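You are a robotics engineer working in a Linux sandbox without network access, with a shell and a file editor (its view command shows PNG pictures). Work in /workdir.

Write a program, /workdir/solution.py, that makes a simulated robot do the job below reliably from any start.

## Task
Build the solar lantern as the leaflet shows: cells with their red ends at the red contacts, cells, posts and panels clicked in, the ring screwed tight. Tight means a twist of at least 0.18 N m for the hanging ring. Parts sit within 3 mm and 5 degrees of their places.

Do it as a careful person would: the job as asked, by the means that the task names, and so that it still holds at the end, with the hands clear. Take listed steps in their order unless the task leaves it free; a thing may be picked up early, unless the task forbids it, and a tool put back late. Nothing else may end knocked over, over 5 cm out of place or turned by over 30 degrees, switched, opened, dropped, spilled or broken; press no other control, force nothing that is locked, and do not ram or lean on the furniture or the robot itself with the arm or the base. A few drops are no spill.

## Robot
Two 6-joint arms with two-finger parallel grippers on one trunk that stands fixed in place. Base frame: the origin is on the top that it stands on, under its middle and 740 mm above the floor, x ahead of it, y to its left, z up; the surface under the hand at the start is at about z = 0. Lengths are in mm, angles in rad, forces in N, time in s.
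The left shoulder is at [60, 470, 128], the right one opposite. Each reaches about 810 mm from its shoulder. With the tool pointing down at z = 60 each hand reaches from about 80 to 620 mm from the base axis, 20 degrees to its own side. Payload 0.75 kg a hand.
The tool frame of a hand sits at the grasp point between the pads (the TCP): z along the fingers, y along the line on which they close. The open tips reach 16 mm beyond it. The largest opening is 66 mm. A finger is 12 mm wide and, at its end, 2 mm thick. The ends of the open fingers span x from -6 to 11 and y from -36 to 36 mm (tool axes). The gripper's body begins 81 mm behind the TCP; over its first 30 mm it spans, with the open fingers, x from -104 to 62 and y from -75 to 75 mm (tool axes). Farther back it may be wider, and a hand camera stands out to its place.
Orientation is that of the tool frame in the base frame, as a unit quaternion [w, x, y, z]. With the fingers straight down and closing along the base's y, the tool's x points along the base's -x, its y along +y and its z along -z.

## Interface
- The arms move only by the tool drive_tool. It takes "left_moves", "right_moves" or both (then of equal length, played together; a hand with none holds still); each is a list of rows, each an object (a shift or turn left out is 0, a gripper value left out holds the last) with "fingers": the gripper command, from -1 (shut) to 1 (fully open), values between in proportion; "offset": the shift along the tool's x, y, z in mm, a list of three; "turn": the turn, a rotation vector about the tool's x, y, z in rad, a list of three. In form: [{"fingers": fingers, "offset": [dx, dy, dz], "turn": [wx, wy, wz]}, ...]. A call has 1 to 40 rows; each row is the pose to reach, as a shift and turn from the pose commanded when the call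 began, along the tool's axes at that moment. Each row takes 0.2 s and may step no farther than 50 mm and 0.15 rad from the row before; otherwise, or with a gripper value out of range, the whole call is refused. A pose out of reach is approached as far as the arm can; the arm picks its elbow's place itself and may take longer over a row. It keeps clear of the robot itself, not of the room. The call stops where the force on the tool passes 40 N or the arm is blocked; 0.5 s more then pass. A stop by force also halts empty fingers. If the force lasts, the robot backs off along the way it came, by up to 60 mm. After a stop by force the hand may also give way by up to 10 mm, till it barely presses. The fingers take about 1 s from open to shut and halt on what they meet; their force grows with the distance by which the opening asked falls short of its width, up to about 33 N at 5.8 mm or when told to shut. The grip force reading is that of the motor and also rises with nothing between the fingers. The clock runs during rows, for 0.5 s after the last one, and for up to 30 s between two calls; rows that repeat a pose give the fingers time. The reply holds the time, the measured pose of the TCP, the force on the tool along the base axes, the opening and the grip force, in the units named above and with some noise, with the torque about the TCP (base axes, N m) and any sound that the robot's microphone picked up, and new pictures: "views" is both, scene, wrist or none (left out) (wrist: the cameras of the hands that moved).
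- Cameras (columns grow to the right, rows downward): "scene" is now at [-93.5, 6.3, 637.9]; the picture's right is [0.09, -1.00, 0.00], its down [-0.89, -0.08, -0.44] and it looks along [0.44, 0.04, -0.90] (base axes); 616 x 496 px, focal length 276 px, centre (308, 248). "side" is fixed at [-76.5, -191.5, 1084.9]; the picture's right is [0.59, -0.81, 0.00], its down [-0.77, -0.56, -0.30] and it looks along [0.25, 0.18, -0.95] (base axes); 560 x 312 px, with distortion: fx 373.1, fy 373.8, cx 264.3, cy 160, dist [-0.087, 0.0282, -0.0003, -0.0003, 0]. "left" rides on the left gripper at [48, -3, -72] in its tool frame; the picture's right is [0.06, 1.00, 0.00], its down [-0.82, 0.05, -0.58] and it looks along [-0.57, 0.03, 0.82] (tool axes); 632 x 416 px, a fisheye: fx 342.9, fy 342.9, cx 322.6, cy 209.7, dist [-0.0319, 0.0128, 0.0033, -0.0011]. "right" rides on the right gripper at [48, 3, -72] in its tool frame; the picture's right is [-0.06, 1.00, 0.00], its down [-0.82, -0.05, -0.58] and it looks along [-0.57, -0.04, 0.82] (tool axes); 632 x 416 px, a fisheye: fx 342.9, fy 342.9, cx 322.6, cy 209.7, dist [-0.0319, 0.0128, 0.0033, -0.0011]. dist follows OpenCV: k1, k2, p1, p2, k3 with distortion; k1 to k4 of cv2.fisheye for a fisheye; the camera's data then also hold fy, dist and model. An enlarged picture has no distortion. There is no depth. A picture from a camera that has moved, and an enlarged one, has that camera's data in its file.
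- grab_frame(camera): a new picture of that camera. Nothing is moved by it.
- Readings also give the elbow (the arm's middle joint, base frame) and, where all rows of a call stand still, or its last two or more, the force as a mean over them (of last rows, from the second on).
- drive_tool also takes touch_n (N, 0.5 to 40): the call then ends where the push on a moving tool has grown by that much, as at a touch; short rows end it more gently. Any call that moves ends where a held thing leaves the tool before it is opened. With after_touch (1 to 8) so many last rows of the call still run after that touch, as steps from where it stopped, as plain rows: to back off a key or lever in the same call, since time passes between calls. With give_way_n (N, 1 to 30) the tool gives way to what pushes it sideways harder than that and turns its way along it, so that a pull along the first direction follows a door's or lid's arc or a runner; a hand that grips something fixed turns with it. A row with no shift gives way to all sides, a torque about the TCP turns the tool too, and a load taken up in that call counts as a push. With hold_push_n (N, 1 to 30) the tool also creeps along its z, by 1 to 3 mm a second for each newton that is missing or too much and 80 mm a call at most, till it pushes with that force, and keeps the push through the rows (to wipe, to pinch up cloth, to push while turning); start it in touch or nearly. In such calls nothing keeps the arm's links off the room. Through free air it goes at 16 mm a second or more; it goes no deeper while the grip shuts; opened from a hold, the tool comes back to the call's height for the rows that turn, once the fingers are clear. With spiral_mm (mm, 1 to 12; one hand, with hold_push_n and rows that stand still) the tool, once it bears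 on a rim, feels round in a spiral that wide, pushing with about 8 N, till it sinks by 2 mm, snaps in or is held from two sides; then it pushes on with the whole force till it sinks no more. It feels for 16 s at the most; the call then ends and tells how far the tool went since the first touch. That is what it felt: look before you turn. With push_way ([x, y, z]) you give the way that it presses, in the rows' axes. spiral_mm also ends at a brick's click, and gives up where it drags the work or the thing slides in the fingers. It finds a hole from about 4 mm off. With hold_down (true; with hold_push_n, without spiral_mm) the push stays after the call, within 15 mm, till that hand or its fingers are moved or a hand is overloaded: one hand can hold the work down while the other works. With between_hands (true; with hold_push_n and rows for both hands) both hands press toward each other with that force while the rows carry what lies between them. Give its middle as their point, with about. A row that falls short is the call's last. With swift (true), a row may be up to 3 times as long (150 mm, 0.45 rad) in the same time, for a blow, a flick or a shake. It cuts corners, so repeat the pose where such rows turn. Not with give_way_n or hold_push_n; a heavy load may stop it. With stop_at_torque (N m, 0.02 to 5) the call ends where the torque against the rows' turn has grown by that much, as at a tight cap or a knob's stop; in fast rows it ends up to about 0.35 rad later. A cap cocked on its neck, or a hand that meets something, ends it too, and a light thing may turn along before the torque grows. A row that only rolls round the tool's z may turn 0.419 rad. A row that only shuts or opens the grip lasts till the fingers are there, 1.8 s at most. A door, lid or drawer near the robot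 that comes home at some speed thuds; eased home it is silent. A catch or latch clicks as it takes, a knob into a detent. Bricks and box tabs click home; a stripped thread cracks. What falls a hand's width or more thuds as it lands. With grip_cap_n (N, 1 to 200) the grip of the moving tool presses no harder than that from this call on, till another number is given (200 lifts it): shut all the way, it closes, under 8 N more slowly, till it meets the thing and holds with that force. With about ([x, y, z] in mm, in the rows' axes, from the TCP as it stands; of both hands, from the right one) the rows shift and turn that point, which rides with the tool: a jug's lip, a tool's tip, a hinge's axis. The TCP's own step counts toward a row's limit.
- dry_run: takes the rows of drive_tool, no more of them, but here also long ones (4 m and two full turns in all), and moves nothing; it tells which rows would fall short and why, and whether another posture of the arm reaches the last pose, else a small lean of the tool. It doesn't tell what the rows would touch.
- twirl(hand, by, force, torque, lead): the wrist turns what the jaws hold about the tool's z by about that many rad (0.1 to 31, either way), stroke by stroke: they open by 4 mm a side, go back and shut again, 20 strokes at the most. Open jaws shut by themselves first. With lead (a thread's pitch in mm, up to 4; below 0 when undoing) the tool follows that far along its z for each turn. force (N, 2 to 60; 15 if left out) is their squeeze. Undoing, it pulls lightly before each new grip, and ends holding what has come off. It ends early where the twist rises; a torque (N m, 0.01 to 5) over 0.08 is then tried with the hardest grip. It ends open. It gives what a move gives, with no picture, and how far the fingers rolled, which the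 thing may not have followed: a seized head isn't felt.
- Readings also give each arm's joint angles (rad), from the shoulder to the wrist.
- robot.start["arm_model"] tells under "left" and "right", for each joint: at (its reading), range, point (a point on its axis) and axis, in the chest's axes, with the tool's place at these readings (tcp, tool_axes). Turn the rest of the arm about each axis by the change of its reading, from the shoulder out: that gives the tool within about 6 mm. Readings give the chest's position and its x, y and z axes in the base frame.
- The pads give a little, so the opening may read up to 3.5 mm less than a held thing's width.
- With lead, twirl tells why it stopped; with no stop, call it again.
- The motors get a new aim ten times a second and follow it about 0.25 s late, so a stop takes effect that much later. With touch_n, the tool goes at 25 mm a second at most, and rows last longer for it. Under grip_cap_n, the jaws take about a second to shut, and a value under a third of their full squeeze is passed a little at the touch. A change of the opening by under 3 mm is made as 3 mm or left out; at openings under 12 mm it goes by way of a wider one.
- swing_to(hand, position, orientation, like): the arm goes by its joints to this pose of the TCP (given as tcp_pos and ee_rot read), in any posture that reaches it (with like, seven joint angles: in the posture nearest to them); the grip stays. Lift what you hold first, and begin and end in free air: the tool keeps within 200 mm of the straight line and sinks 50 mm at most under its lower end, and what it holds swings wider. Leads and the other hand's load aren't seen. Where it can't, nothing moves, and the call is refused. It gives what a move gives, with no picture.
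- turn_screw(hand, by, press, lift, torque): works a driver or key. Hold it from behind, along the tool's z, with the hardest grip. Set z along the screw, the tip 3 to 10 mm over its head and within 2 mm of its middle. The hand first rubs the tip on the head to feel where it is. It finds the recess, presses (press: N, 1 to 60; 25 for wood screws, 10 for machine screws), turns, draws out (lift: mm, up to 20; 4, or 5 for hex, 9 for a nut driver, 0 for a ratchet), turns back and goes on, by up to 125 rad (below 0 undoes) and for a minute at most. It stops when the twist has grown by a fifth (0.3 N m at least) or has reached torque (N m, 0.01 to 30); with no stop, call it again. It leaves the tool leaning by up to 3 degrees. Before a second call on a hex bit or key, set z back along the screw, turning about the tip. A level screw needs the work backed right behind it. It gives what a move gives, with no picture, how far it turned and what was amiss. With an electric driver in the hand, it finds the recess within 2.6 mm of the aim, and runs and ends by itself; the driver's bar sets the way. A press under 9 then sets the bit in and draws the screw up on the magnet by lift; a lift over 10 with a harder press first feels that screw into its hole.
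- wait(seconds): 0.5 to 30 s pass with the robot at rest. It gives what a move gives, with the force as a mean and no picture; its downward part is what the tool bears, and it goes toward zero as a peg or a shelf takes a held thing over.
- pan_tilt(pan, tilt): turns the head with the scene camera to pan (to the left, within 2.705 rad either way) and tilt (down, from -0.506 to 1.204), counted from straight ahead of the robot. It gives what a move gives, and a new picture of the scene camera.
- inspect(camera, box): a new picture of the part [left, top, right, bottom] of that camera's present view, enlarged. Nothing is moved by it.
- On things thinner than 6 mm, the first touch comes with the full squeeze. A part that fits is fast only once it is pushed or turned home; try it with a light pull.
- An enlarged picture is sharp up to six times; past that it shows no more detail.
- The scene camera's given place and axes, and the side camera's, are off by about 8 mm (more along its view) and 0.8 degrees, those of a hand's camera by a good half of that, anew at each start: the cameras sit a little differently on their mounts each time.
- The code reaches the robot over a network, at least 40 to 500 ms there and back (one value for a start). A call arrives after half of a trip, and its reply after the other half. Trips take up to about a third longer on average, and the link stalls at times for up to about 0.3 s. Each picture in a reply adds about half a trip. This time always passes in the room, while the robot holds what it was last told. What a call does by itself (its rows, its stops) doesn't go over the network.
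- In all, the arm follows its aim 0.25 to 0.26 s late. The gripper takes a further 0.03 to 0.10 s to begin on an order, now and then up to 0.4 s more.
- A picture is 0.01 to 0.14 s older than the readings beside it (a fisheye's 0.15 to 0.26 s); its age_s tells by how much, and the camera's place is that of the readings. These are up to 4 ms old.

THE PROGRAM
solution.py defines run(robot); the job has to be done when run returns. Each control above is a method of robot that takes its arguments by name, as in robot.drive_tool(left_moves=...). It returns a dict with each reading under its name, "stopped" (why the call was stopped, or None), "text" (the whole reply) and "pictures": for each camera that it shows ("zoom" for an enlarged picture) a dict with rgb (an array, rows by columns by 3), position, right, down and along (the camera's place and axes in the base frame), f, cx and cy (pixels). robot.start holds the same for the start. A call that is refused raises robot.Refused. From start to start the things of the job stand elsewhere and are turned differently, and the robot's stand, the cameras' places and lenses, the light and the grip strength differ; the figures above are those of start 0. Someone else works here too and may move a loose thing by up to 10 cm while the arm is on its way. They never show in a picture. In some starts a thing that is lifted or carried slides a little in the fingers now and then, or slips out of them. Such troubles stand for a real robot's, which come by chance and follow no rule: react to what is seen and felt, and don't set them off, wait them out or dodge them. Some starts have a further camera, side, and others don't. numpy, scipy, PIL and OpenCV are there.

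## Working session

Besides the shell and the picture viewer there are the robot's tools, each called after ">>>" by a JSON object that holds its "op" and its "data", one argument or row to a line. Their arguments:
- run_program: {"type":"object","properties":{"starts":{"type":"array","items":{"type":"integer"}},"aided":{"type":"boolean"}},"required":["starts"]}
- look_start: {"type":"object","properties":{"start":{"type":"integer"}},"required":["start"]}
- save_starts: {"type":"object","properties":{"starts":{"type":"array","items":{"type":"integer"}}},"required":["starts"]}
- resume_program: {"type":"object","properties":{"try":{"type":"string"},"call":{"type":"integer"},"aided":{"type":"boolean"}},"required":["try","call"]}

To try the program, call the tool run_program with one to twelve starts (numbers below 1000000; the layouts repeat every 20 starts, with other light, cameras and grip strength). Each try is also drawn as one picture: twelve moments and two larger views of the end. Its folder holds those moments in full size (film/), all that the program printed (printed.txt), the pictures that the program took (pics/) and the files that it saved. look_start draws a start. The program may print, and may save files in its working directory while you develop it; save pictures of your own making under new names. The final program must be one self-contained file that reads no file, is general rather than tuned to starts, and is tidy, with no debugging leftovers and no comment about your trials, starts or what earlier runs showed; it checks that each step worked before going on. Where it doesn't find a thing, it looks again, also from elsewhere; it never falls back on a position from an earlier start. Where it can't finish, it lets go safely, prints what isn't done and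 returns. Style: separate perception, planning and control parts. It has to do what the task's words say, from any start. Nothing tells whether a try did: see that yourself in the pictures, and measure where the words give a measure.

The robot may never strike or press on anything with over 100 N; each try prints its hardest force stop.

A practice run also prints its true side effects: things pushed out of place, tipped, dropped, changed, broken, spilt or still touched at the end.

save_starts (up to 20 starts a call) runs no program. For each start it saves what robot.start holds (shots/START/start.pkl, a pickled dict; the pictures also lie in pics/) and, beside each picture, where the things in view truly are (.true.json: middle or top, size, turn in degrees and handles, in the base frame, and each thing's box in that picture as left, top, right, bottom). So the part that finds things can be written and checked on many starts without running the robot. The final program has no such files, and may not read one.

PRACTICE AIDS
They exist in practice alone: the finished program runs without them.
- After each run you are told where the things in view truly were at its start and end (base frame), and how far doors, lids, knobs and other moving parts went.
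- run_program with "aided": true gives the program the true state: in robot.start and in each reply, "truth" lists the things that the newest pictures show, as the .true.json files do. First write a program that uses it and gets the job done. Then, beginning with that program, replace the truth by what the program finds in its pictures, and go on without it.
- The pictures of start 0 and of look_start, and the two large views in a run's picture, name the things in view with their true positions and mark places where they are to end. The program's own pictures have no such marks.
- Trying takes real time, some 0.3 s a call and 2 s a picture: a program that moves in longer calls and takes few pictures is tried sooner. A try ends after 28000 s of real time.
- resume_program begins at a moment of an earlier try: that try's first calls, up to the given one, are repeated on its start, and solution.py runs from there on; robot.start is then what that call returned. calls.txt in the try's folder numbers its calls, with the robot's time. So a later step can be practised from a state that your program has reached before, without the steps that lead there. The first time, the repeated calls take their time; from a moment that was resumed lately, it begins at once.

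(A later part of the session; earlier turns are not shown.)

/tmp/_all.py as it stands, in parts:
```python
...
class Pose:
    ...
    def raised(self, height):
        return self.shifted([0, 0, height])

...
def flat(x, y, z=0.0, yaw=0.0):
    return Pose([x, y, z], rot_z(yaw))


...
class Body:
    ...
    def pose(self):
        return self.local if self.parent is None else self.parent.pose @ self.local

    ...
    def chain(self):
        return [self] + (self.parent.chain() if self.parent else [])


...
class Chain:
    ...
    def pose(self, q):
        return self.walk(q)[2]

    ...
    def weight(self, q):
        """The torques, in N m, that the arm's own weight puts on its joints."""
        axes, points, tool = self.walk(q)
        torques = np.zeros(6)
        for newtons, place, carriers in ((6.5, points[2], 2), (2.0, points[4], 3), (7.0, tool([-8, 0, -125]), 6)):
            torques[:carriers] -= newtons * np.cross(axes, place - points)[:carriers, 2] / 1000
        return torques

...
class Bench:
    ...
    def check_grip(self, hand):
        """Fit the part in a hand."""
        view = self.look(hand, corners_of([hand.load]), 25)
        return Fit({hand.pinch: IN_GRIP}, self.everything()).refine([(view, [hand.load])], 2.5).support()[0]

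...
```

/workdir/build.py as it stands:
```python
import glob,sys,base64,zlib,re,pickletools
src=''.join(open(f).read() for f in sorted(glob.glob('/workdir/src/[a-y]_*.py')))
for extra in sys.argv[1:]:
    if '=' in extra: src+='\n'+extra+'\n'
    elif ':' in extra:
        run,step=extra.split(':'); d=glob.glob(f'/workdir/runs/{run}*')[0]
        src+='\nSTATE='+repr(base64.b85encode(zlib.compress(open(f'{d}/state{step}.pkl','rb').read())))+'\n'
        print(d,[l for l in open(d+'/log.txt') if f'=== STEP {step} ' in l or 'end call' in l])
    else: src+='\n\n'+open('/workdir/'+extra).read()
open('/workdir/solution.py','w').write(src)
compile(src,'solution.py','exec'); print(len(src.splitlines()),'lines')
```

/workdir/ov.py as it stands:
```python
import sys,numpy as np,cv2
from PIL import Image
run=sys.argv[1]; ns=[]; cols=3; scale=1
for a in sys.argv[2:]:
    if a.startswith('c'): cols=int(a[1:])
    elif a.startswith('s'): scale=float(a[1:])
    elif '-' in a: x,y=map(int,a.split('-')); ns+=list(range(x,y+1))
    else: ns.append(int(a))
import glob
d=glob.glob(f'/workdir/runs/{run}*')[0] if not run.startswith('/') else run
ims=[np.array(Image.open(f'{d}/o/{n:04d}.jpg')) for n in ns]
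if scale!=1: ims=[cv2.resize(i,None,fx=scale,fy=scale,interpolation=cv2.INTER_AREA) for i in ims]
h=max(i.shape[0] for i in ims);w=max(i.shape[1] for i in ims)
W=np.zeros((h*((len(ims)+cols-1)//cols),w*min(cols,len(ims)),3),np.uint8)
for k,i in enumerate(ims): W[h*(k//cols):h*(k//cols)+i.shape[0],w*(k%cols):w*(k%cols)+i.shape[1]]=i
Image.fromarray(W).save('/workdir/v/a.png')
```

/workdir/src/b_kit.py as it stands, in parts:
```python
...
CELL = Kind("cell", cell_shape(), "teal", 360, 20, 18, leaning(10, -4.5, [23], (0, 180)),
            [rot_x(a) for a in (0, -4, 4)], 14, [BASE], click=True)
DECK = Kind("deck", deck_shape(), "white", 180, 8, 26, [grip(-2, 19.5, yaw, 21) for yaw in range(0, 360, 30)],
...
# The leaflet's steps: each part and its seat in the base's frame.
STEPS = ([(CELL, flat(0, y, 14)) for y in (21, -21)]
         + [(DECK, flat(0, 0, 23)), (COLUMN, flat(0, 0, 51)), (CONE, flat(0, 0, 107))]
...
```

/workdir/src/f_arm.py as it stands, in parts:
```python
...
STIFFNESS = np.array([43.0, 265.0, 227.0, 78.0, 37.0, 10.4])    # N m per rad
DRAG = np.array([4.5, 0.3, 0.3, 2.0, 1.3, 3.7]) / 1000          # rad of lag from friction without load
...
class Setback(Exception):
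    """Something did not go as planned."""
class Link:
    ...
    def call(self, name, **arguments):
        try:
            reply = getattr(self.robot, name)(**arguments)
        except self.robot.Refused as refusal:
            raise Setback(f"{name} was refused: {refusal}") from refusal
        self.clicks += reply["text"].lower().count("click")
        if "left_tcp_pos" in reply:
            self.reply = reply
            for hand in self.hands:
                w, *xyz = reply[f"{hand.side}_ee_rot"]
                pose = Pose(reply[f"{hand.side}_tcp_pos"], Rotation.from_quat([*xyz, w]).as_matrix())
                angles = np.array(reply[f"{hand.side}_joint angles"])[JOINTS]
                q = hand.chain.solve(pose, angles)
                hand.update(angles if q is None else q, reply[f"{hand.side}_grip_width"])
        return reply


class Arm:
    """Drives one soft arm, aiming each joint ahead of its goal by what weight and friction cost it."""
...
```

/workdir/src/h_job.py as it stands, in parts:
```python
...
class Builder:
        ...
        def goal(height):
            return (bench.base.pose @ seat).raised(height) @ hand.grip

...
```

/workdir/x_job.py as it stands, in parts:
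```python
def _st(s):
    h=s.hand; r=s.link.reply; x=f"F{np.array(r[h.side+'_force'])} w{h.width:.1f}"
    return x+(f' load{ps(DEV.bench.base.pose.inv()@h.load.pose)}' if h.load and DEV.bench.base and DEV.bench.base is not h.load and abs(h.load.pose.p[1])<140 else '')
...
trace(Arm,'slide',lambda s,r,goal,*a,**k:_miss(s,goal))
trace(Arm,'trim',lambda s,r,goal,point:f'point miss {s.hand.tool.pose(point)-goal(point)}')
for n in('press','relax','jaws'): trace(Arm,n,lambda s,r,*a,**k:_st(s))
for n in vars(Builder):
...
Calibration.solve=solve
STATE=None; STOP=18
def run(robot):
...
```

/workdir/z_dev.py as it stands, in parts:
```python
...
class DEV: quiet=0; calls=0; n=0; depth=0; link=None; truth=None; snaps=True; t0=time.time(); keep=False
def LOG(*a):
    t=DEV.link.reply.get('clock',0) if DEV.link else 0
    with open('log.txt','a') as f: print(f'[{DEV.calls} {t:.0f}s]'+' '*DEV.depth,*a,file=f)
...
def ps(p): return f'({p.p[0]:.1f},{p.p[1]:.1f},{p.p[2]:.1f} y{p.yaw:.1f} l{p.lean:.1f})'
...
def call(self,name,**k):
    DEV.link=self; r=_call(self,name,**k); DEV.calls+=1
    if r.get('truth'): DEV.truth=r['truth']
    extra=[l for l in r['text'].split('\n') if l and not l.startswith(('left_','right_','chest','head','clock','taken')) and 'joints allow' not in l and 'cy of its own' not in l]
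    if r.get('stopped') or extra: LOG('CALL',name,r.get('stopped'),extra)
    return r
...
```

View /workdir/v/a.png

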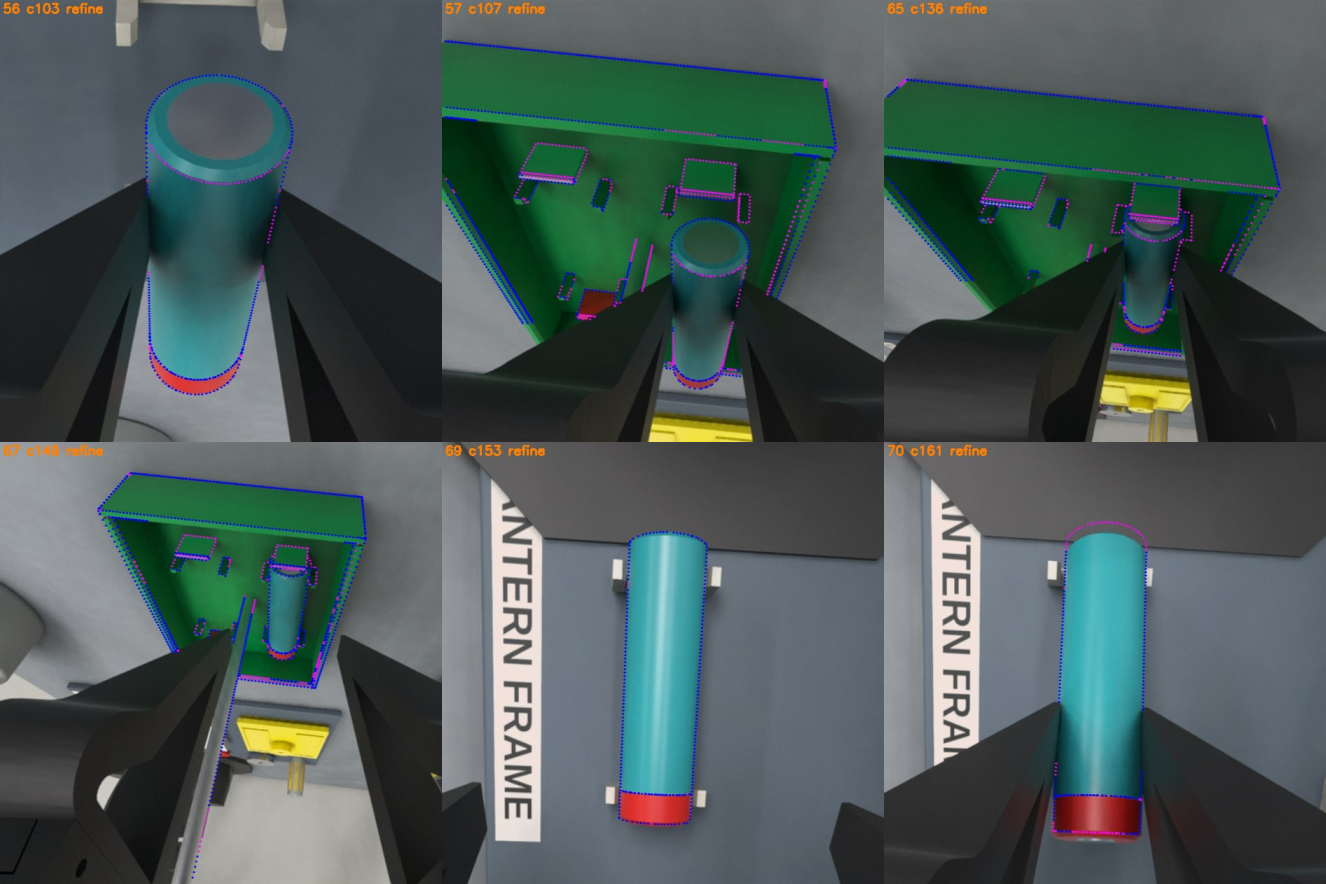

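```bash
cd /workdir && python3 - <<'EOF'
s=open('x_job.py').read()
s=s.replace("for n in('press','relax','jaws')","for n in('press','relax','jaws','dip')")
s=s.replace("f'point miss {s.hand.tool.pose(point)-goal(point)}')","f'point miss {s.hand.tool.pose(point)-goal(point)} '+_st(s))")
s=s.replace("STATE=None;",'''_send=Arm.send
def send(s,aims,**k):
    q0,a0=s.hand.q,s.aim; r=_send(s,aims,**k); R=s.link.reply
    with open('joints.pkl','ab') as f: pickle.dump(dict(call=DEV.calls,side=s.hand.side,q0=q0,a0=a0,aims=np.array(aims),q=s.hand.q,way=s.way,bias=s.bias,sag=s.chain.weight(s.hand.q)/STIFFNESS,F=R[s.hand.side+'_force'],T=R[s.hand.side+'_torque'],raw=R[s.hand.side+'_joint angles'],load=s.hand.load and s.hand.load.kind.name),f)
    return r
Arm.send=send
STATE=None;''')
open('x_job.py','w').write(s)
s=open('src/f_arm.py').read()
s=s.replace('''reply["text"].lower().count("click")''','''"heard: snap" in reply["text"]''')
open('src/f_arm.py','w').write(s)
s=open('src/b_kit.py').read()
s=s.replace("(CELL, flat(0, y, 14))","(CELL, flat(0, y, 15))").replace("(0, -4, 4)], 14,","(0, -4, 4)], 13,")
open('src/b_kit.py','w').write(s)
EOF
cat > x_t.py <<'EOF'
_slide=Arm.slide
def slide(s,goal,*a,**k):
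    h=s.hand
    if h.load and not getattr(DEV,'did',0):
        DEV.did=1; p=h.tool.pose
        for dz in (3,6,9,12,16,20,25,35):
            _slide(s,p.raised(dz)); DEV.bench.check_grip(h); LOG(ps(h.load.pose),np.array(s.link.reply['left_torque']))
        raise Setback('test')
    return _slide(s,goal,*a,**k)
Arm.slide=slide
EOF
python3 build.py z_dev.py x_job.py x_t.py STOP=15 012_start6:1
```

```text
/workdir/runs/012_start6 ['[147 285s] === STEP 1 call 147 real 160\n', '[159 310s] end call 159 real 168\n']
1771 lines
```

>>> {"op": "resume_program", "data": {
  "try": "012_start6",
  "call": 147,
  "aided": true
}}

```text
start 6: the program ran to its end; ended at 333 s after 32 calls; force stops 0; side effects: ln cell0 is still touched; picture: runs/013_start6/film.png
truly, at the start (base frame, mm): lantern base middle [217.0, 59.0, 80.0], turned -81.0 degrees; lantern deck middle [105.0, -210.0, 22.0], turned -90.0 degrees; led column middle [255.0, -330.0, 36.0], turned -90.0 degrees; mirror cone middle [195.0, -330.0, 15.0], turned -90.0 degrees; wide frosted pane middle [204.0, 338.0, 50.0], turned -90.0 degrees; narrow frosted pane middle [203.0, 228.0, 50.0], turned -90.0 degrees; wide frosted pane middle [264.0, 338.0, 50.0], turned -90.0 degrees; narrow frosted pane middle [263.0, 228.0, 50.0], turned -90.0 degrees; lantern roof middle [230.0, -210.0, 20.0], turned -90.0 degrees; red seal middle [130.0, -330.0, 12.0], turned -90.0 degrees; lantern cell middle [42.0, 338.0, 20.0], turned -90.0 degrees; lantern cell middle [42.0, 228.0, 20.0], turned -90.0 degrees; corner post middle [122.0, 358.0, 55.0], turned -90.0 degrees; corner post middle [122.0, 308.0, 55.0], turned -90.0 degrees; corner post middle [122.0, 258.0, 55.0], turned -90.0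 degrees; corner post middle [122.0, 208.0, 55.0], turned -90.0 degrees
truly, at the end (base frame, mm): lantern base middle [217.0, 58.0, 80.0], turned -81.0 degrees; lantern deck middle [105.0, -210.0, 22.0], turned -90.0 degrees; led column middle [255.0, -330.0, 36.0], turned -90.0 degrees; mirror cone middle [195.0, -330.0, 15.0], turned -90.0 degrees; wide frosted pane middle [204.0, 338.0, 50.0], turned -90.0 degrees; narrow frosted pane middle [204.0, 228.0, 50.0], turned -90.0 degrees; wide frosted pane middle [264.0, 338.0, 50.0], turned -90.0 degrees; narrow frosted pane middle [264.0, 228.0, 50.0], turned -90.0 degrees; lantern roof middle [230.0, -210.0, 20.0], turned -90.0 degrees; red seal middle [130.0, -330.0, 12.0], turned -90.0 degrees; lantern cell middle [43.0, 335.0, 46.0], turned -93.0 degrees; lantern cell middle [239.0, 62.0, 15.0], turned -81.0 degrees; corner post middle [123.0, 358.0, 55.0], turned -90.0 degrees; corner post middle [122.0, 308.0, 55.0], turned -90.0 degrees; corner post middle [122.0, 258.0, 55.0], turned -90.0 degrees; corner post middle [122.0, 208.0, 55.0], turned -90.0 degrees
step 1 test
```

```bash
cd /workdir && cut -c1-200 runs/013_start6/log.txt | tail -28; python3 ov.py 013_start6 2-9 c4 s0.55
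```

```text
[155 304s]   < jaws 0 16.60 F[ 1.1 -5.6  2.3] w16.6
[156 306s]   < slide (49.1,318.5,34.3 y91.2 l157.9)  miss [-0.15  1.83 -0.71][ 0.26 -0.08  0.06] F[-0.2  0.  -5.8] w16.6
[158 307s]   refine [2] cell 0.97/284 ; pinch -0.2 0.2 -0.1 |0.3 0.6 0.6
[158 307s]   (50.1,337.8,22.4 y-90.7 l3.3) [-0.14  0.09  0.02]
[159 309s]   < slide (49.1,318.5,37.3 y91.2 l157.9)  miss [-0.16  0.91  0.13][ 0.17  0.28 -0.48] F[-1.4  1.2 -8. ] w16.6
[161 310s]   refine [3] cell 0.96/279 ; pinch 0.1 -0.0 -0.2 |0.1 0.1 0.1
[161 310s]   (50.1,337.2,26.5 y-91.3 l2.8) [-0.28 -0.06  0.  ]
[162 313s]   < slide (49.1,318.5,40.3 y91.2 l157.9)  miss [-0.09  0.24 -1.39][ 0.16 -0.14  0.09] F[-0.9  1.9 -9.9] w16.6
[164 314s]   refine [4] cell 0.96/289 ; pinch 0.0 0.0 0.1 |0.3 -4.0 0.7
[164 314s]   (50.2,336.4,27.2 y-91.4 l5.1) [-0.31  0.02 -0.09]
[165 316s]   < slide (49.1,318.5,43.3 y91.2 l157.9)  miss [-0.21 -0.56 -0.65][ 0.   -0.15  0.23] F[ -2.3   0.6 -11.5] w16.6
[167 318s]   refine [5] cell 0.96/308 ; pinch 0.5 -0.0 -0.4 |0.2 -6.4 -0.1
[167 318s]   (50.0,335.4,30.1 y-91.5 l11.2) [-0.43 -0.04  0.16]
[168 320s]   < slide (49.1,318.5,47.3 y91.2 l157.9)  miss [-0.04 -0.65 -0.13][-0.01 -0.12  0.12] F[ -1.3   0.8 -11.6] w16.6
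[170 322s]   refine [6] cell 0.91/317 ; pinch 0.5 -0.0 -0.4 |0.1 -7.1 -0.2
[170 322s]   (50.2,335.1,33.7 y-91.6 l18.3) [-0.41  0.02  0.14]
[171 324s]   < slide (49.1,318.5,51.3 y91.2 l157.9)  miss [ 0.05 -0.59  0.95][-0.33  0.3  -0.34] F[ -0.1  -0.5 -10.5] w16.6
[173 325s]   refine [7] cell 0.88/286 ; pinch 0.0 0.2 2.1 |0.1 -4.7 -0.1
[173 325s]   (50.6,334.7,35.7 y-92.0 l23.3) [-0.4  -0.01 -0.05]
[174 327s]   < slide (49.1,318.5,56.3 y91.2 l157.9)  miss [-0.32  0.37  0.52][ 0.09  0.05 -0.16] F[  0.5   0.8 -10.1] w16.6
[176 329s]   refine [8] cell 0.94/303 ; pinch 0.3 -0.1 -0.8 |-0.0 -7.6 0.2
[176 329s]   (50.3,334.9,39.9 y-92.7 l30.5) [-0.32  0.13 -0.04]
[177 331s]   < slide (49.1,318.5,66.3 y91.2 l157.9)  miss [-0.59  0.   -0.34][ 0.01  0.03 -0.31] F[-0.7  0.  -9.6] w16.6
[179 333s]   refine [9] cell 0.97/291 ; pinch 0.4 0.0 1.0 |-0.1 -9.6 0.4
[179 333s]   (50.1,332.8,46.5 y-93.7 l40.3) [-0.34 -0.06  0.01]
[179 333s]   ! take test
[179 333s]  ! install test
[179 333s] end call 179 real 118
```

View /workdir/v/a.png

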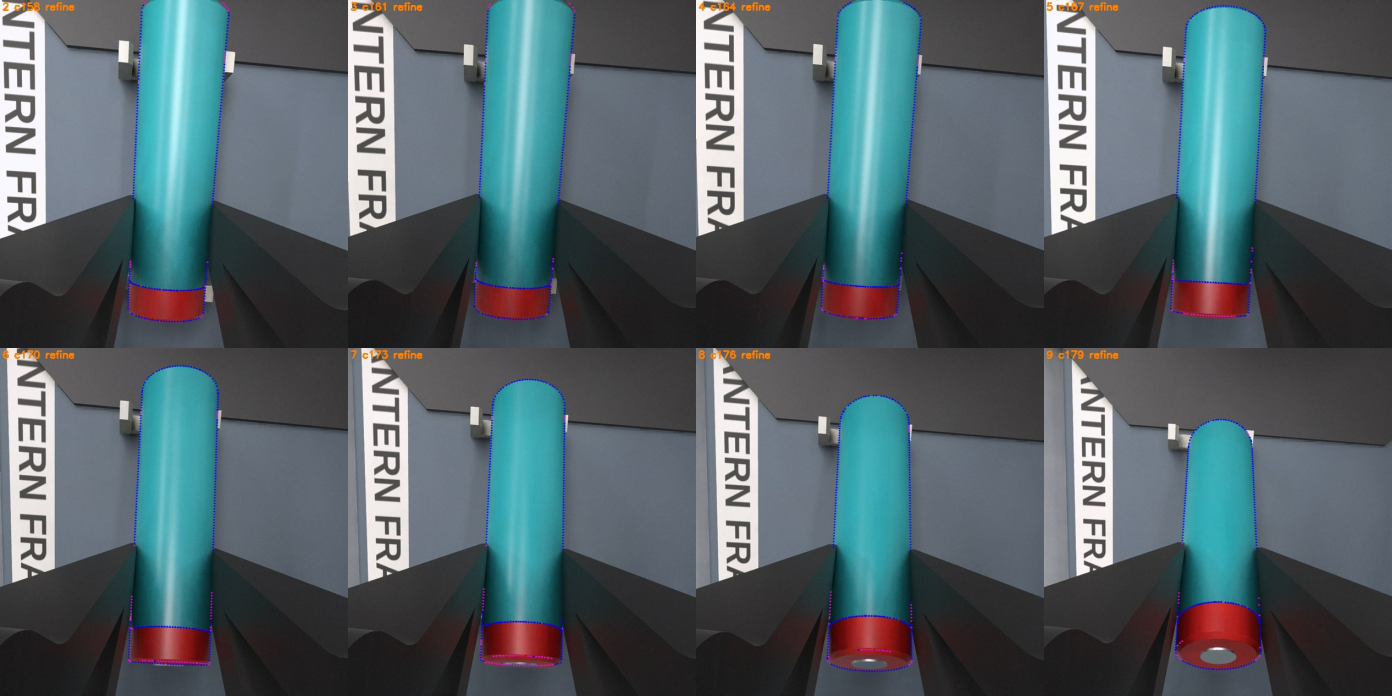

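```bash
cd /workdir && cat > x_t.py <<'EOF'
def trim(s,goal,point):
    h=s.hand; Q=0.001534
    def go(aim,tag,n=2):
        s.send([aim]*n); LOG(tag,'aim-q0',np.round((s.aim-q0)/Q,1),'q',np.round((h.q-q0)/Q,1))
    q0=h.q; sag=s.chain.weight(q0)/STIFFNESS
    LOG('sag',sag/Q,'band',(DRAG+.56*abs(sag))/Q,'bias',s.bias/Q,'aim',(s.aim-q0)/Q)
    for i in range(3):
        s.link.call('wait',seconds=1); LOG('wait',np.round((h.q-q0)/Q,1))
    mid=q0-sag
    go(mid,'mid'); s.link.call('wait',seconds=2); LOG('wait',np.round((h.q-q0)/Q,1))
    for j,steps in ((4,[2,4,6,8,10,12,0,-2,-4,-6,-8,0]),(3,[2,4,6,8,10,0,-2,-4,-6,-8,0]),(5,[2,4,6,8,0,-2,-4,-6,0]),(0,[2,4,6,0,-2,-4,-6,0]),(1,[-6,-9,-12,-15,-18,-21,0,3,6,9,12,0]),(2,[-3,-6,-9,-12,0,3,6,9,12,0])):
        for k in steps: go(mid+np.eye(6)[j]*k*Q,f'j{j} {k}')
    raise Setback('test')
Arm.trim=trim
EOF
python3 build.py z_dev.py x_job.py x_t.py STOP=15 012_start6:0
```

```text
/workdir/runs/012_start6 ['[89 179s] === STEP 0 call 89 real 106\n', '[159 310s] end call 159 real 168\n']
1775 lines
```

>>> {"op": "resume_program", "data": {
  "try": "012_start6",
  "call": 89
}}

```text
start 6: the program ran to its end; ended at 317 s after 89 calls; force stops 0; side effects: ln cell1 is still touched; picture: runs/014_start6/film.png
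truly, at the start (base frame, mm): lantern base middle [217.0, 59.0, 80.0], turned -81.0 degrees; lantern deck middle [105.0, -210.0, 22.0], turned -90.0 degrees; led column middle [255.0, -330.0, 36.0], turned -90.0 degrees; mirror cone middle [195.0, -330.0, 15.0], turned -90.0 degrees; wide frosted pane middle [204.0, 338.0, 50.0], turned -90.0 degrees; narrow frosted pane middle [203.0, 228.0, 50.0], turned -90.0 degrees; wide frosted pane middle [264.0, 338.0, 50.0], turned -90.0 degrees; narrow frosted pane middle [263.0, 228.0, 50.0], turned -90.0 degrees; lantern roof middle [230.0, -210.0, 20.0], turned -90.0 degrees; red seal middle [130.0, -330.0, 12.0], turned -90.0 degrees; lantern cell middle [42.0, 338.0, 20.0], turned -90.0 degrees; lantern cell middle [42.0, 228.0, 20.0], turned -90.0 degrees; corner post middle [122.0, 358.0, 55.0], turned -90.0 degrees; corner post middle [122.0, 308.0, 55.0], turned -90.0 degrees; corner post middle [122.0, 258.0, 55.0], turned -90.0 degrees; corner post middle [122.0, 208.0, 55.0], turned -90.0 degrees
truly, at the end (base frame, mm): lantern base middle [217.0, 59.0, 80.0], turned -81.0 degrees; lantern deck middle [105.0, -210.0, 22.0], turned -90.0 degrees; led column middle [255.0, -330.0, 36.0], turned -90.0 degrees; mirror cone middle [195.0, -330.0, 15.0], turned -90.0 degrees; wide frosted pane middle [204.0, 338.0, 50.0], turned -90.0 degrees; narrow frosted pane middle [204.0, 228.0, 50.0], turned -90.0 degrees; wide frosted pane middle [264.0, 338.0, 50.0], turned -90.0 degrees; narrow frosted pane middle [264.0, 228.0, 50.0], turned -90.0 degrees; lantern roof middle [230.0, -210.0, 20.0], turned -90.0 degrees; red seal middle [130.0, -330.0, 12.0], turned -90.0 degrees; lantern cell middle [42.0, 338.0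, 20.0], turned -90.0 degrees; lantern cell middle [239.0, 64.0, 28.0], turned -81.0 degrees; corner post middle [123.0, 358.0, 55.0], turned -90.0 degrees; corner post middle [122.0, 308.0, 55.0], turned -90.0 degrees; corner post middle [122.0, 258.0, 55.0], turned -90.0 degrees; corner post middle [122.0, 208.0, 55.0], turned -90.0 degrees
step 0 test
```

```bash
cd /workdir && sed -n '/sag/,$p' runs/014_start6/log.txt | cut -c1-200 | sed 's/^\[[0-9 s]*\] *//; s/  */ /g; s/\. / /g'
```

```text
sag [ 0 10.58 6.81 -0.78 3.13 0.23] band [2.93 6.12 4.01 1.74 2.6 2.54] bias [[ 0.52 -0.48 -3.35 -6.27 0.21 7.01]
 [ 0.97 4.42 -1.05 -2.81 -1.56 6.1 ]] aim [ -4.35 -3.42 -1.44 10.29 -1.26 -10.42]
wait [-0.8 1 -0.5 1.1 2.5 -2.4]
wait [-1 1.1 0.2 1.5 1.8 -3 ]
wait [-1.4 0.7 1.2 1.9 1.4 -3.8]
mid aim-q0 [ 0 -10.6 -6.8 0.8 -3.1 -0.2] q [-0.9 1.4 -0 -2.6 0.9 -1.9]
wait [-0.8 0.4 1.2 -1.4 -4.8 -2.4]
j4 2 aim-q0 [ 0 -10.6 -6.8 0.8 -1.1 -0.2] q [-1.7 1.2 0.4 3.8 -2.2 -6.8]
j4 4 aim-q0 [ 0 -10.6 -6.8 0.8 0.9 -0.2] q [-0.7 1.2 -0.2 -2.4 3.8 -1.4]
j4 6 aim-q0 [ 0 -10.6 -6.8 0.8 2.9 -0.2] q [-1.4 1.1 -0.3 -0 4 -3.8]
j4 8 aim-q0 [ 0 -10.6 -6.8 0.8 4.9 -0.2] q [-1.3 1.1 -0.6 -0.2 4.3 -3.5]
j4 10 aim-q0 [ 0 -10.6 -6.8 0.8 6.9 -0.2] q [-0.7 0.7 -0.3 -4.4 8.3 1.5]
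j4 12 aim-q0 [ 0 -10.6 -6.8 0.8 8.9 -0.2] q [-0.7 0.6 -0.3 -4 8.7 -0.6]
j4 0 aim-q0 [ 0 -10.6 -6.8 0.8 -3.1 -0.2] q [-0.7 0.7 -0.5 -3.2 2.1 -0.9]
j4 -2 aim-q0 [ 0 -10.6 -6.8 0.8 -5.1 -0.2] q [-0.2 0.5 -0.3 -3.3 -6.3 1.4]
j4 -4 aim-q0 [ 0 -10.6 -6.8 0.8 -7.1 -0.2] q [-0.4 0.7 -0.9 -0.9 -5.1 0.7]
j4 -6 aim-q0 [ 0 -10.6 -6.8 0.8 -9.1 -0.2] q [-0.3 0.3 -0.3 -2.9 -6.2 0.1]
j4 -8 aim-q0 [ 0 -10.6 -6.8 0.8 -11.1 -0.2] q [-0.3 0.6 -1 -3.1 -5.8 0.4]
j4 0 aim-q0 [ 0 -10.6 -6.8 0.8 -3.1 -0.2] q [-1.2 0.8 -1 0.4 -1.8 -3.6]
j3 2 aim-q0 [ 0 -10.6 -6.8 2.8 -3.1 -0.2] q [-1.2 0.7 -1.1 0.3 -1.6 -3.5]
j3 4 aim-q0 [ 0 -10.6 -6.8 4.8 -3.1 -0.2] q [-0.7 0.7 -1.4 -0.9 -1.9 1.6]
j3 6 aim-q0 [ 0 -10.6 -6.8 6.8 -3.1 -0.2] q [-0.7 0.7 -1.4 -0.9 -1.9 1.6]
j3 8 aim-q0 [ 0 -10.6 -6.8 8.8 -3.1 -0.2] q [-0.5 0.6 -1.6 -1.1 -1.8 2.1]
j3 10 aim-q0 [ 0 -10.6 -6.8 10.8 -3.1 -0.2] q [-0.4 0.3 -1.5 8.8 0.5 2.8]
j3 0 aim-q0 [ 0 -10.6 -6.8 0.8 -3.1 -0.2] q [ 0.1 0 -0.7 -3 -1.8 2.1]
j3 -2 aim-q0 [ 0 -10.6 -6.8 -1.2 -3.1 -0.2] q [-0 0 -0.9 -3 -1.5 2 ]
j3 -4 aim-q0 [ 0 -10.6 -6.8 -3.2 -3.1 -0.2] q [ 0.7 -0.6 -1.2 -6.4 -3.3 5.1]
j3 -6 aim-q0 [ 0 -10.6 -6.8 -5.2 -3.1 -0.2] q [ 0.7 -0.6 -1.2 -6.4 -3.3 5.1]
j3 -8 aim-q0 [ 0 -10.6 -6.8 -7.2 -3.1 -0.2] q [-0.1 -0.3 -1 -7.1 -2.9 1.1]
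j3 0 aim-q0 [ 0 -10.6 -6.8 0.8 -3.1 -0.2] q [ 0.3 0.3 -2.8 -3.9 -0.2 3.3]
j5 2 aim-q0 [ 0 -10.6 -6.8 0.8 -3.1 1.8] q [-0 -0 -1.8 3 -1.3 -1.2]
j5 4 aim-q0 [ 0 -10.6 -6.8 0.8 -3.1 3.8] q [-0 -0 -1.8 3 -1.3 -1.2]
j5 6 aim-q0 [ 0 -10.6 -6.8 0.8 -3.1 5.8] q [-0.2 -0.1 -1.7 0.7 -0.1 2.4]
j5 8 aim-q0 [ 0 -10.6 -6.8 0.8 -3.1 7.8] q [ 0.1 -0.4 -1.5 2 -1.7 3.3]
j5 0 aim-q0 [ 0 -10.6 -6.8 0.8 -3.1 -0.2] q [ 0.4 -0.7 -0.3 -2.3 -3.3 5.5]
j5 -2 aim-q0 [ 0 -10.6 -6.8 0.8 -3.1 -2.2] q [-0.1 -0.4 -0.9 0.9 -5.1 -3.2]
j5 -4 aim-q0 [ 0 -10.6 -6.8 0.8 -3.1 -4.2] q [-0.2 -0.5 -0.7 1 -5.1 -3.4]
j5 -6 aim-q0 [ 0 -10.6 -6.8 0.8 -3.1 -6.2] q [-0.2 -0.6 -0.2 1.1 -5.4 -3.5]
j5 0 aim-q0 [ 0 -10.6 -6.8 0.8 -3.1 -0.2] q [-0.2 -0.6 -0.2 1.1 -5.4 -3.5]
j0 2 aim-q0 [ 2 -10.6 -6.8 0.8 -3.1 -0.2] q [-0.3 -0.8 -0 1.2 -5.5 -3.6]
j0 4 aim-q0 [ 4 -10.6 -6.8 0.8 -3.1 -0.2] q [ 0.8 -1.1 0.3 1.1 -5.5 -4.3]
j0 6 aim-q0 [ 6 -10.6 -6.8 0.8 -3.1 -0.2] q [ 3.9 -0.6 -1.1 -2.6 -4.1 1.6]
j0 0 aim-q0 [ 0 -10.6 -6.8 0.8 -3.1 -0.2] q [ 3.2 -0.8 -0.5 -1.7 -0.4 1.7]
j0 -2 aim-q0 [ -2 -10.6 -6.8 0.8 -3.1 -0.2] q [-0.1 -1.1 -0 0.8 -1.8 1.1]
j0 -4 aim-q0 [ -4 -10.6 -6.8 0.8 -3.1 -0.2] q [-2 -0.4 -1 1.9 -0.8 -3.3]
j0 -6 aim-q0 [ -6 -10.6 -6.8 0.8 -3.1 -0.2] q [-2.9 -0.7 -0.4 -0.4 -2.3 -0.9]
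j0 0 aim-q0 [ 0 -10.6 -6.8 0.8 -3.1 -0.2] q [-3.3 -0.4 -1.3 4.1 -0.9 -3.4]
j1 -6 aim-q0 [ 0 -16.6 -6.8 0.8 -3.1 -0.2] q [-2.3 -0.9 -0.3 -0.7 -2.3 -0.1]
j1 -9 aim-q0 [ 0 -19.6 -6.8 0.8 -3.1 -0.2] q [-2.2 -1.2 -0.7 -1 -1.7 0.3]
j1 -12 aim-q0 [ 0 -22.6 -6.8 0.8 -3.1 -0.2] q [-2.6 -3.4 -0.7 -1.3 0.7 -1.2]
j1 -15 aim-q0 [ 0 -25.6 -6.8 0.8 -3.1 -0.2] q [-2.4 -8 -2 -0.8 -1.9 -1 ]
j1 -18 aim-q0 [ 0 -28.6 -6.8 0.8 -3.1 -0.2] q [ -1.5 -10.3 -0.5 -3.9 -2.2 1.2]
j1 -21 aim-q0 [ 0 -31.6 -6.8 0.8 -3.1 -0.2] q [ -1.5 -13.2 -1 1.9 -4.1 1 ]
j1 0 aim-q0 [ 0 -10.6 -6.8 0.8 -3.1 -0.2] q [-2 -6.5 -1.1 -1.8 -0.3 1 ]
j1 3 aim-q0 [ 0 -7.6 -6.8 0.8 -3.1 -0.2] q [-0.6 -5.8 -0.7 -3.2 -5.9 5.5]
j1 6 aim-q0 [ 0 -4.6 -6.8 0.8 -3.1 -0.2] q [-1.2 -1.2 -0.9 1.2 -3 -3.1]
j1 9 aim-q0 [ 0 -1.6 -6.8 0.8 -3.1 -0.2] q [-1.2 0.9 0.1 -1.4 -4.1 -2.7]
j1 12 aim-q0 [ 0 1.4 -6.8 0.8 -3.1 -0.2] q [-1.6 5.3 -0.2 1.3 -1.5 -4.2]
j1 0 aim-q0 [ 0 -10.6 -6.8 0.8 -3.1 -0.2] q [-1.4 5.4 0.2 2.9 -3.6 -3.7]
j2 -3 aim-q0 [ 0 -10.6 -9.8 0.8 -3.1 -0.2] q [-0.9 5.4 -0.6 0.4 -1.6 -1 ]
j2 -6 aim-q0 [ 0 -10.6 -12.8 0.8 -3.1 -0.2] q [-0.7 5 -2.2 -0.1 0.4 -1.8]
j2 -9 aim-q0 [ 0 -10.6 -15.8 0.8 -3.1 -0.2] q [-1 4.5 -3.1 -2.3 -4.9 1.8]
j2 -12 aim-q0 [ 0 -10.6 -18.8 0.8 -3.1 -0.2] q [-0.2 4.8 -6.2 0.4 -3 2.2]
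j2 0 aim-q0 [ 0 -10.6 -6.8 0.8 -3.1 -0.2] q [-1 3.9 -2.1 0.8 -1.4 -1 ]
j2 3 aim-q0 [ 0 -10.6 -3.8 0.8 -3.1 -0.2] q [-0.5 4 0.9 1.7 -6.1 -1.1]
j2 6 aim-q0 [ 0 -10.6 -0.8 0.8 -3.1 -0.2] q [-1 3.7 1.3 2.7 -2.1 -1.9]
j2 9 aim-q0 [ 0 -10.6 2.2 0.8 -3.1 -0.2] q [-0.8 3.5 2.2 2.3 -4.2 -0.9]
j2 12 aim-q0 [ 0 -10.6 5.2 0.8 -3.1 -0.2] q [-1.4 2.7 5.1 7.4 -9.1 -5.1]
j2 0 aim-q0 [ 0 -10.6 -6.8 0.8 -3.1 -0.2] q [ 0.5 2.3 3 -3.1 -5 4.3]
! insert test
! install test
end call 178 real 123
```

```bash
cd /workdir && cat > jl.py <<'EOF'
import pickle,numpy as np,glob
np.set_printoptions(precision=1,suppress=True,linewidth=200)
def load(run):
    f=open(glob.glob(f'/workdir/runs/{run}*/joints.pkl')[0],'rb'); R=[]
    while True:
        try: R.append(pickle.load(f))
        except EOFError: return R
Q=0.001534; J=[0,1,3,4,5,6]
EOF
python3 - <<'EOF'
exec(open('/workdir/jl.py').read())
R=load('014'); R=R[-62:]
r0=np.array(R[0]['raw'])[J]; print(R[0]['raw'])
for r in R[:32]: print((r['aims'][-1]-R[0]['aims'][-1])/Q,(np.array(r['raw'])[J]-r0)/Q,(r['q']-np.array(r['raw'])[J])/Q)
EOF
tail -5 runs/014_start6/calls.txt | cut -c1-600
```

```text
[1.051, 0.225, 0.0, 1.993, 0.328, 0.627, -0.6]
[0. 0. 0. 0. 0. 0.] [0. 0. 0. 0. 0. 0.] [-0.7 -0.1 -0.6  1.8  0.5 -2.9]
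[0. 0. 0. 0. 2. 0.] [ 0.  -1.3 -1.3 -3.3  6.5  0.7] [ 0.4  1.3  0.1 -1.2 -0.   1.9]
[0. 0. 0. 0. 4. 0.] [ 0.  -1.3 -1.3 -3.3  6.5  2. ] [-0.3  1.2 -0.   1.2  0.2 -1.8]
[0. 0. 0. 0. 6. 0.] [ 0.  -1.3 -1.3 -3.3  6.5  2. ] [-0.3  1.2 -0.3  1.   0.5 -1.5]
[0. 0. 0. 0. 8. 0.] [ 0.  -1.3 -1.3 -5.9 11.1  3.3] [ 0.3  0.8  0.  -0.6 -0.1  2.2]
[ 0.  0.  0.  0. 10.  0.] [ 0.  -1.3 -1.3 -5.9 11.1  3.3] [ 0.3  0.7 -0.  -0.2  0.3  0.1]
[ 0.  0.  0.  0. -2.  0.] [ 0.  -1.3 -1.3 -5.9  4.6  4.6] [ 0.4  0.8 -0.3  0.6  0.2 -1.5]
[ 0.  0.  0.  0. -4.  0.] [ 0.  -1.3 -1.3 -4.6 -2.6  4.6] [ 0.9  0.5 -0.  -0.8 -1.   0.8]
[ 0.  0.  0.  0. -6.  0.] [ 0.  -1.3 -1.3 -2.  -2.6  3.3] [ 0.7  0.8 -0.6 -1.   0.2  1.4]
[ 0.  0.  0.  0. -8.  0.] [ 0.  -1.3 -1.3 -4.6 -2.6  3.3] [ 0.8  0.4 -0.  -0.3 -0.9  0.8]
[  0.   0.   0.   0. -10.   0.] [ 0.  -1.3 -2.  -4.6 -2.6  3.3] [ 0.8  0.7 -0.  -0.5 -0.5  1.1]
[ 0.  0.  0.  0. -2.  0.] [ 0.  -1.3 -2.  -3.3  0.7  3.3] [-0.2  0.9 -0.1  1.6  0.3 -2.9]
[ 0.  0.  0.  2. -2.  0.] [ 0.  -1.3 -2.  -4.6  0.7  3.3] [-0.2  0.8 -0.2  2.8  0.4 -2.8]
[ 0.  0.  0.  4. -2.  0.] [ 0.  -1.3 -2.  -4.6  0.7  6.5] [ 0.3  0.8 -0.5  1.6  0.2 -0.9]
[ 0.  0.  0.  6. -2.  0.] [ 0.7 -1.3 -2.  -4.6  0.7  6.5] [-0.3  0.8 -0.5  1.6  0.2 -0.9]
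[ 0.  0.  0.  8. -2.  0.] [ 0.7 -1.3 -2.  -4.6  0.7  6.5] [-0.1  0.7 -0.6  1.4  0.3 -0.5]
[ 0.  0.  0. 10. -2.  0.] [ 0.7 -1.3 -2.   5.9  2.   7.8] [-0.   0.3 -0.5  0.9  1.2 -1. ]
[ 0.  0.  0.  0. -2.  0.] [ 0.7 -1.3 -2.  -5.9  2.   6.5] [ 0.5  0.1  0.2  0.8 -1.  -0.4]
[ 0.  0.  0. -2. -2.  0.] [ 0.7 -1.3 -2.  -5.9  2.   6.5] [ 0.3  0.1  0.   0.8 -0.8 -0.5]
[ 0.  0.  0. -4. -2.  0.] [ 0.7 -1.3 -2.  -6.5  0.   6.5] [ 1.1 -0.5 -0.3 -1.9 -0.6  2.5]
[ 0.  0.  0. -6. -2.  0.] [ 0.7 -1.3 -2.  -6.5  0.   6.5] [ 1.1 -0.5 -0.3 -1.9 -0.6  2.5]
[ 0.  0.  0. -8. -2.  0.] [  0.7  -1.3  -2.  -10.4   0.7   6.5] [ 0.3 -0.3 -0.1  1.2 -0.9 -1.4]
[ 0.  0.  0.  0. -2.  0.] [ 0.7 -2.  -2.  -4.6  0.7  5.2] [ 0.7  1.1 -1.8 -1.3  1.9  2.1]
[ 0.  0.  0.  0. -2.  2.] [ 0.7 -2.  -2.   1.3  0.7  2. ] [ 0.4  0.7 -0.9 -0.3  0.7  0.8]
[ 0.  0.  0.  0. -2.  4.] [ 0.7 -2.  -2.   1.3  0.7  2. ] [ 0.4  0.7 -0.9 -0.3  0.7  0.8]
[ 0.  0.  0.  0. -2.  6.] [ 0.7 -2.  -2.  -2.   3.3  6.5] [ 0.2  0.6 -0.7  0.6 -0.7 -0.2]
[ 0.  0.  0.  0. -2.  8.] [ 0.7 -2.  -2.   0.   2.   6.5] [ 0.5  0.3 -0.6 -0.  -0.9  0.8]
[ 0.  0.  0.  0. -2.  0.] [ 0.7 -2.  -2.  -4.6  0.7  9.1] [ 0.8  0.   0.6  0.2 -1.3  0.3]
[ 0.  0.  0.  0. -2. -2.] [ 0.7 -2.  -2.  -2.  -1.3  0.7] [ 0.2  0.4  0.   0.8 -1.   0.1]
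[ 0.  0.  0.  0. -2. -4.] [ 0.7 -2.  -2.  -2.  -1.3  0.7] [ 0.2  0.2  0.3  0.9 -1.1 -0.1]
[ 0.  0.  0.  0. -2. -6.] [ 0.7 -2.  -2.  -1.3 -1.3  0.7] [ 0.2  0.1  0.7  0.4 -1.4 -0.2]
[ 0.  0.  0.  0. -2.  0.] [ 0.7 -2.  -2.  -1.3 -1.3  0.7] [ 0.2  0.1  0.7  0.4 -1.4 -0.2]
174 312.0 s drive_tool
175 313.4 s drive_tool
176 314.7 s drive_tool
177 316.0 s drive_tool
178 317.3 s drive_tool
```

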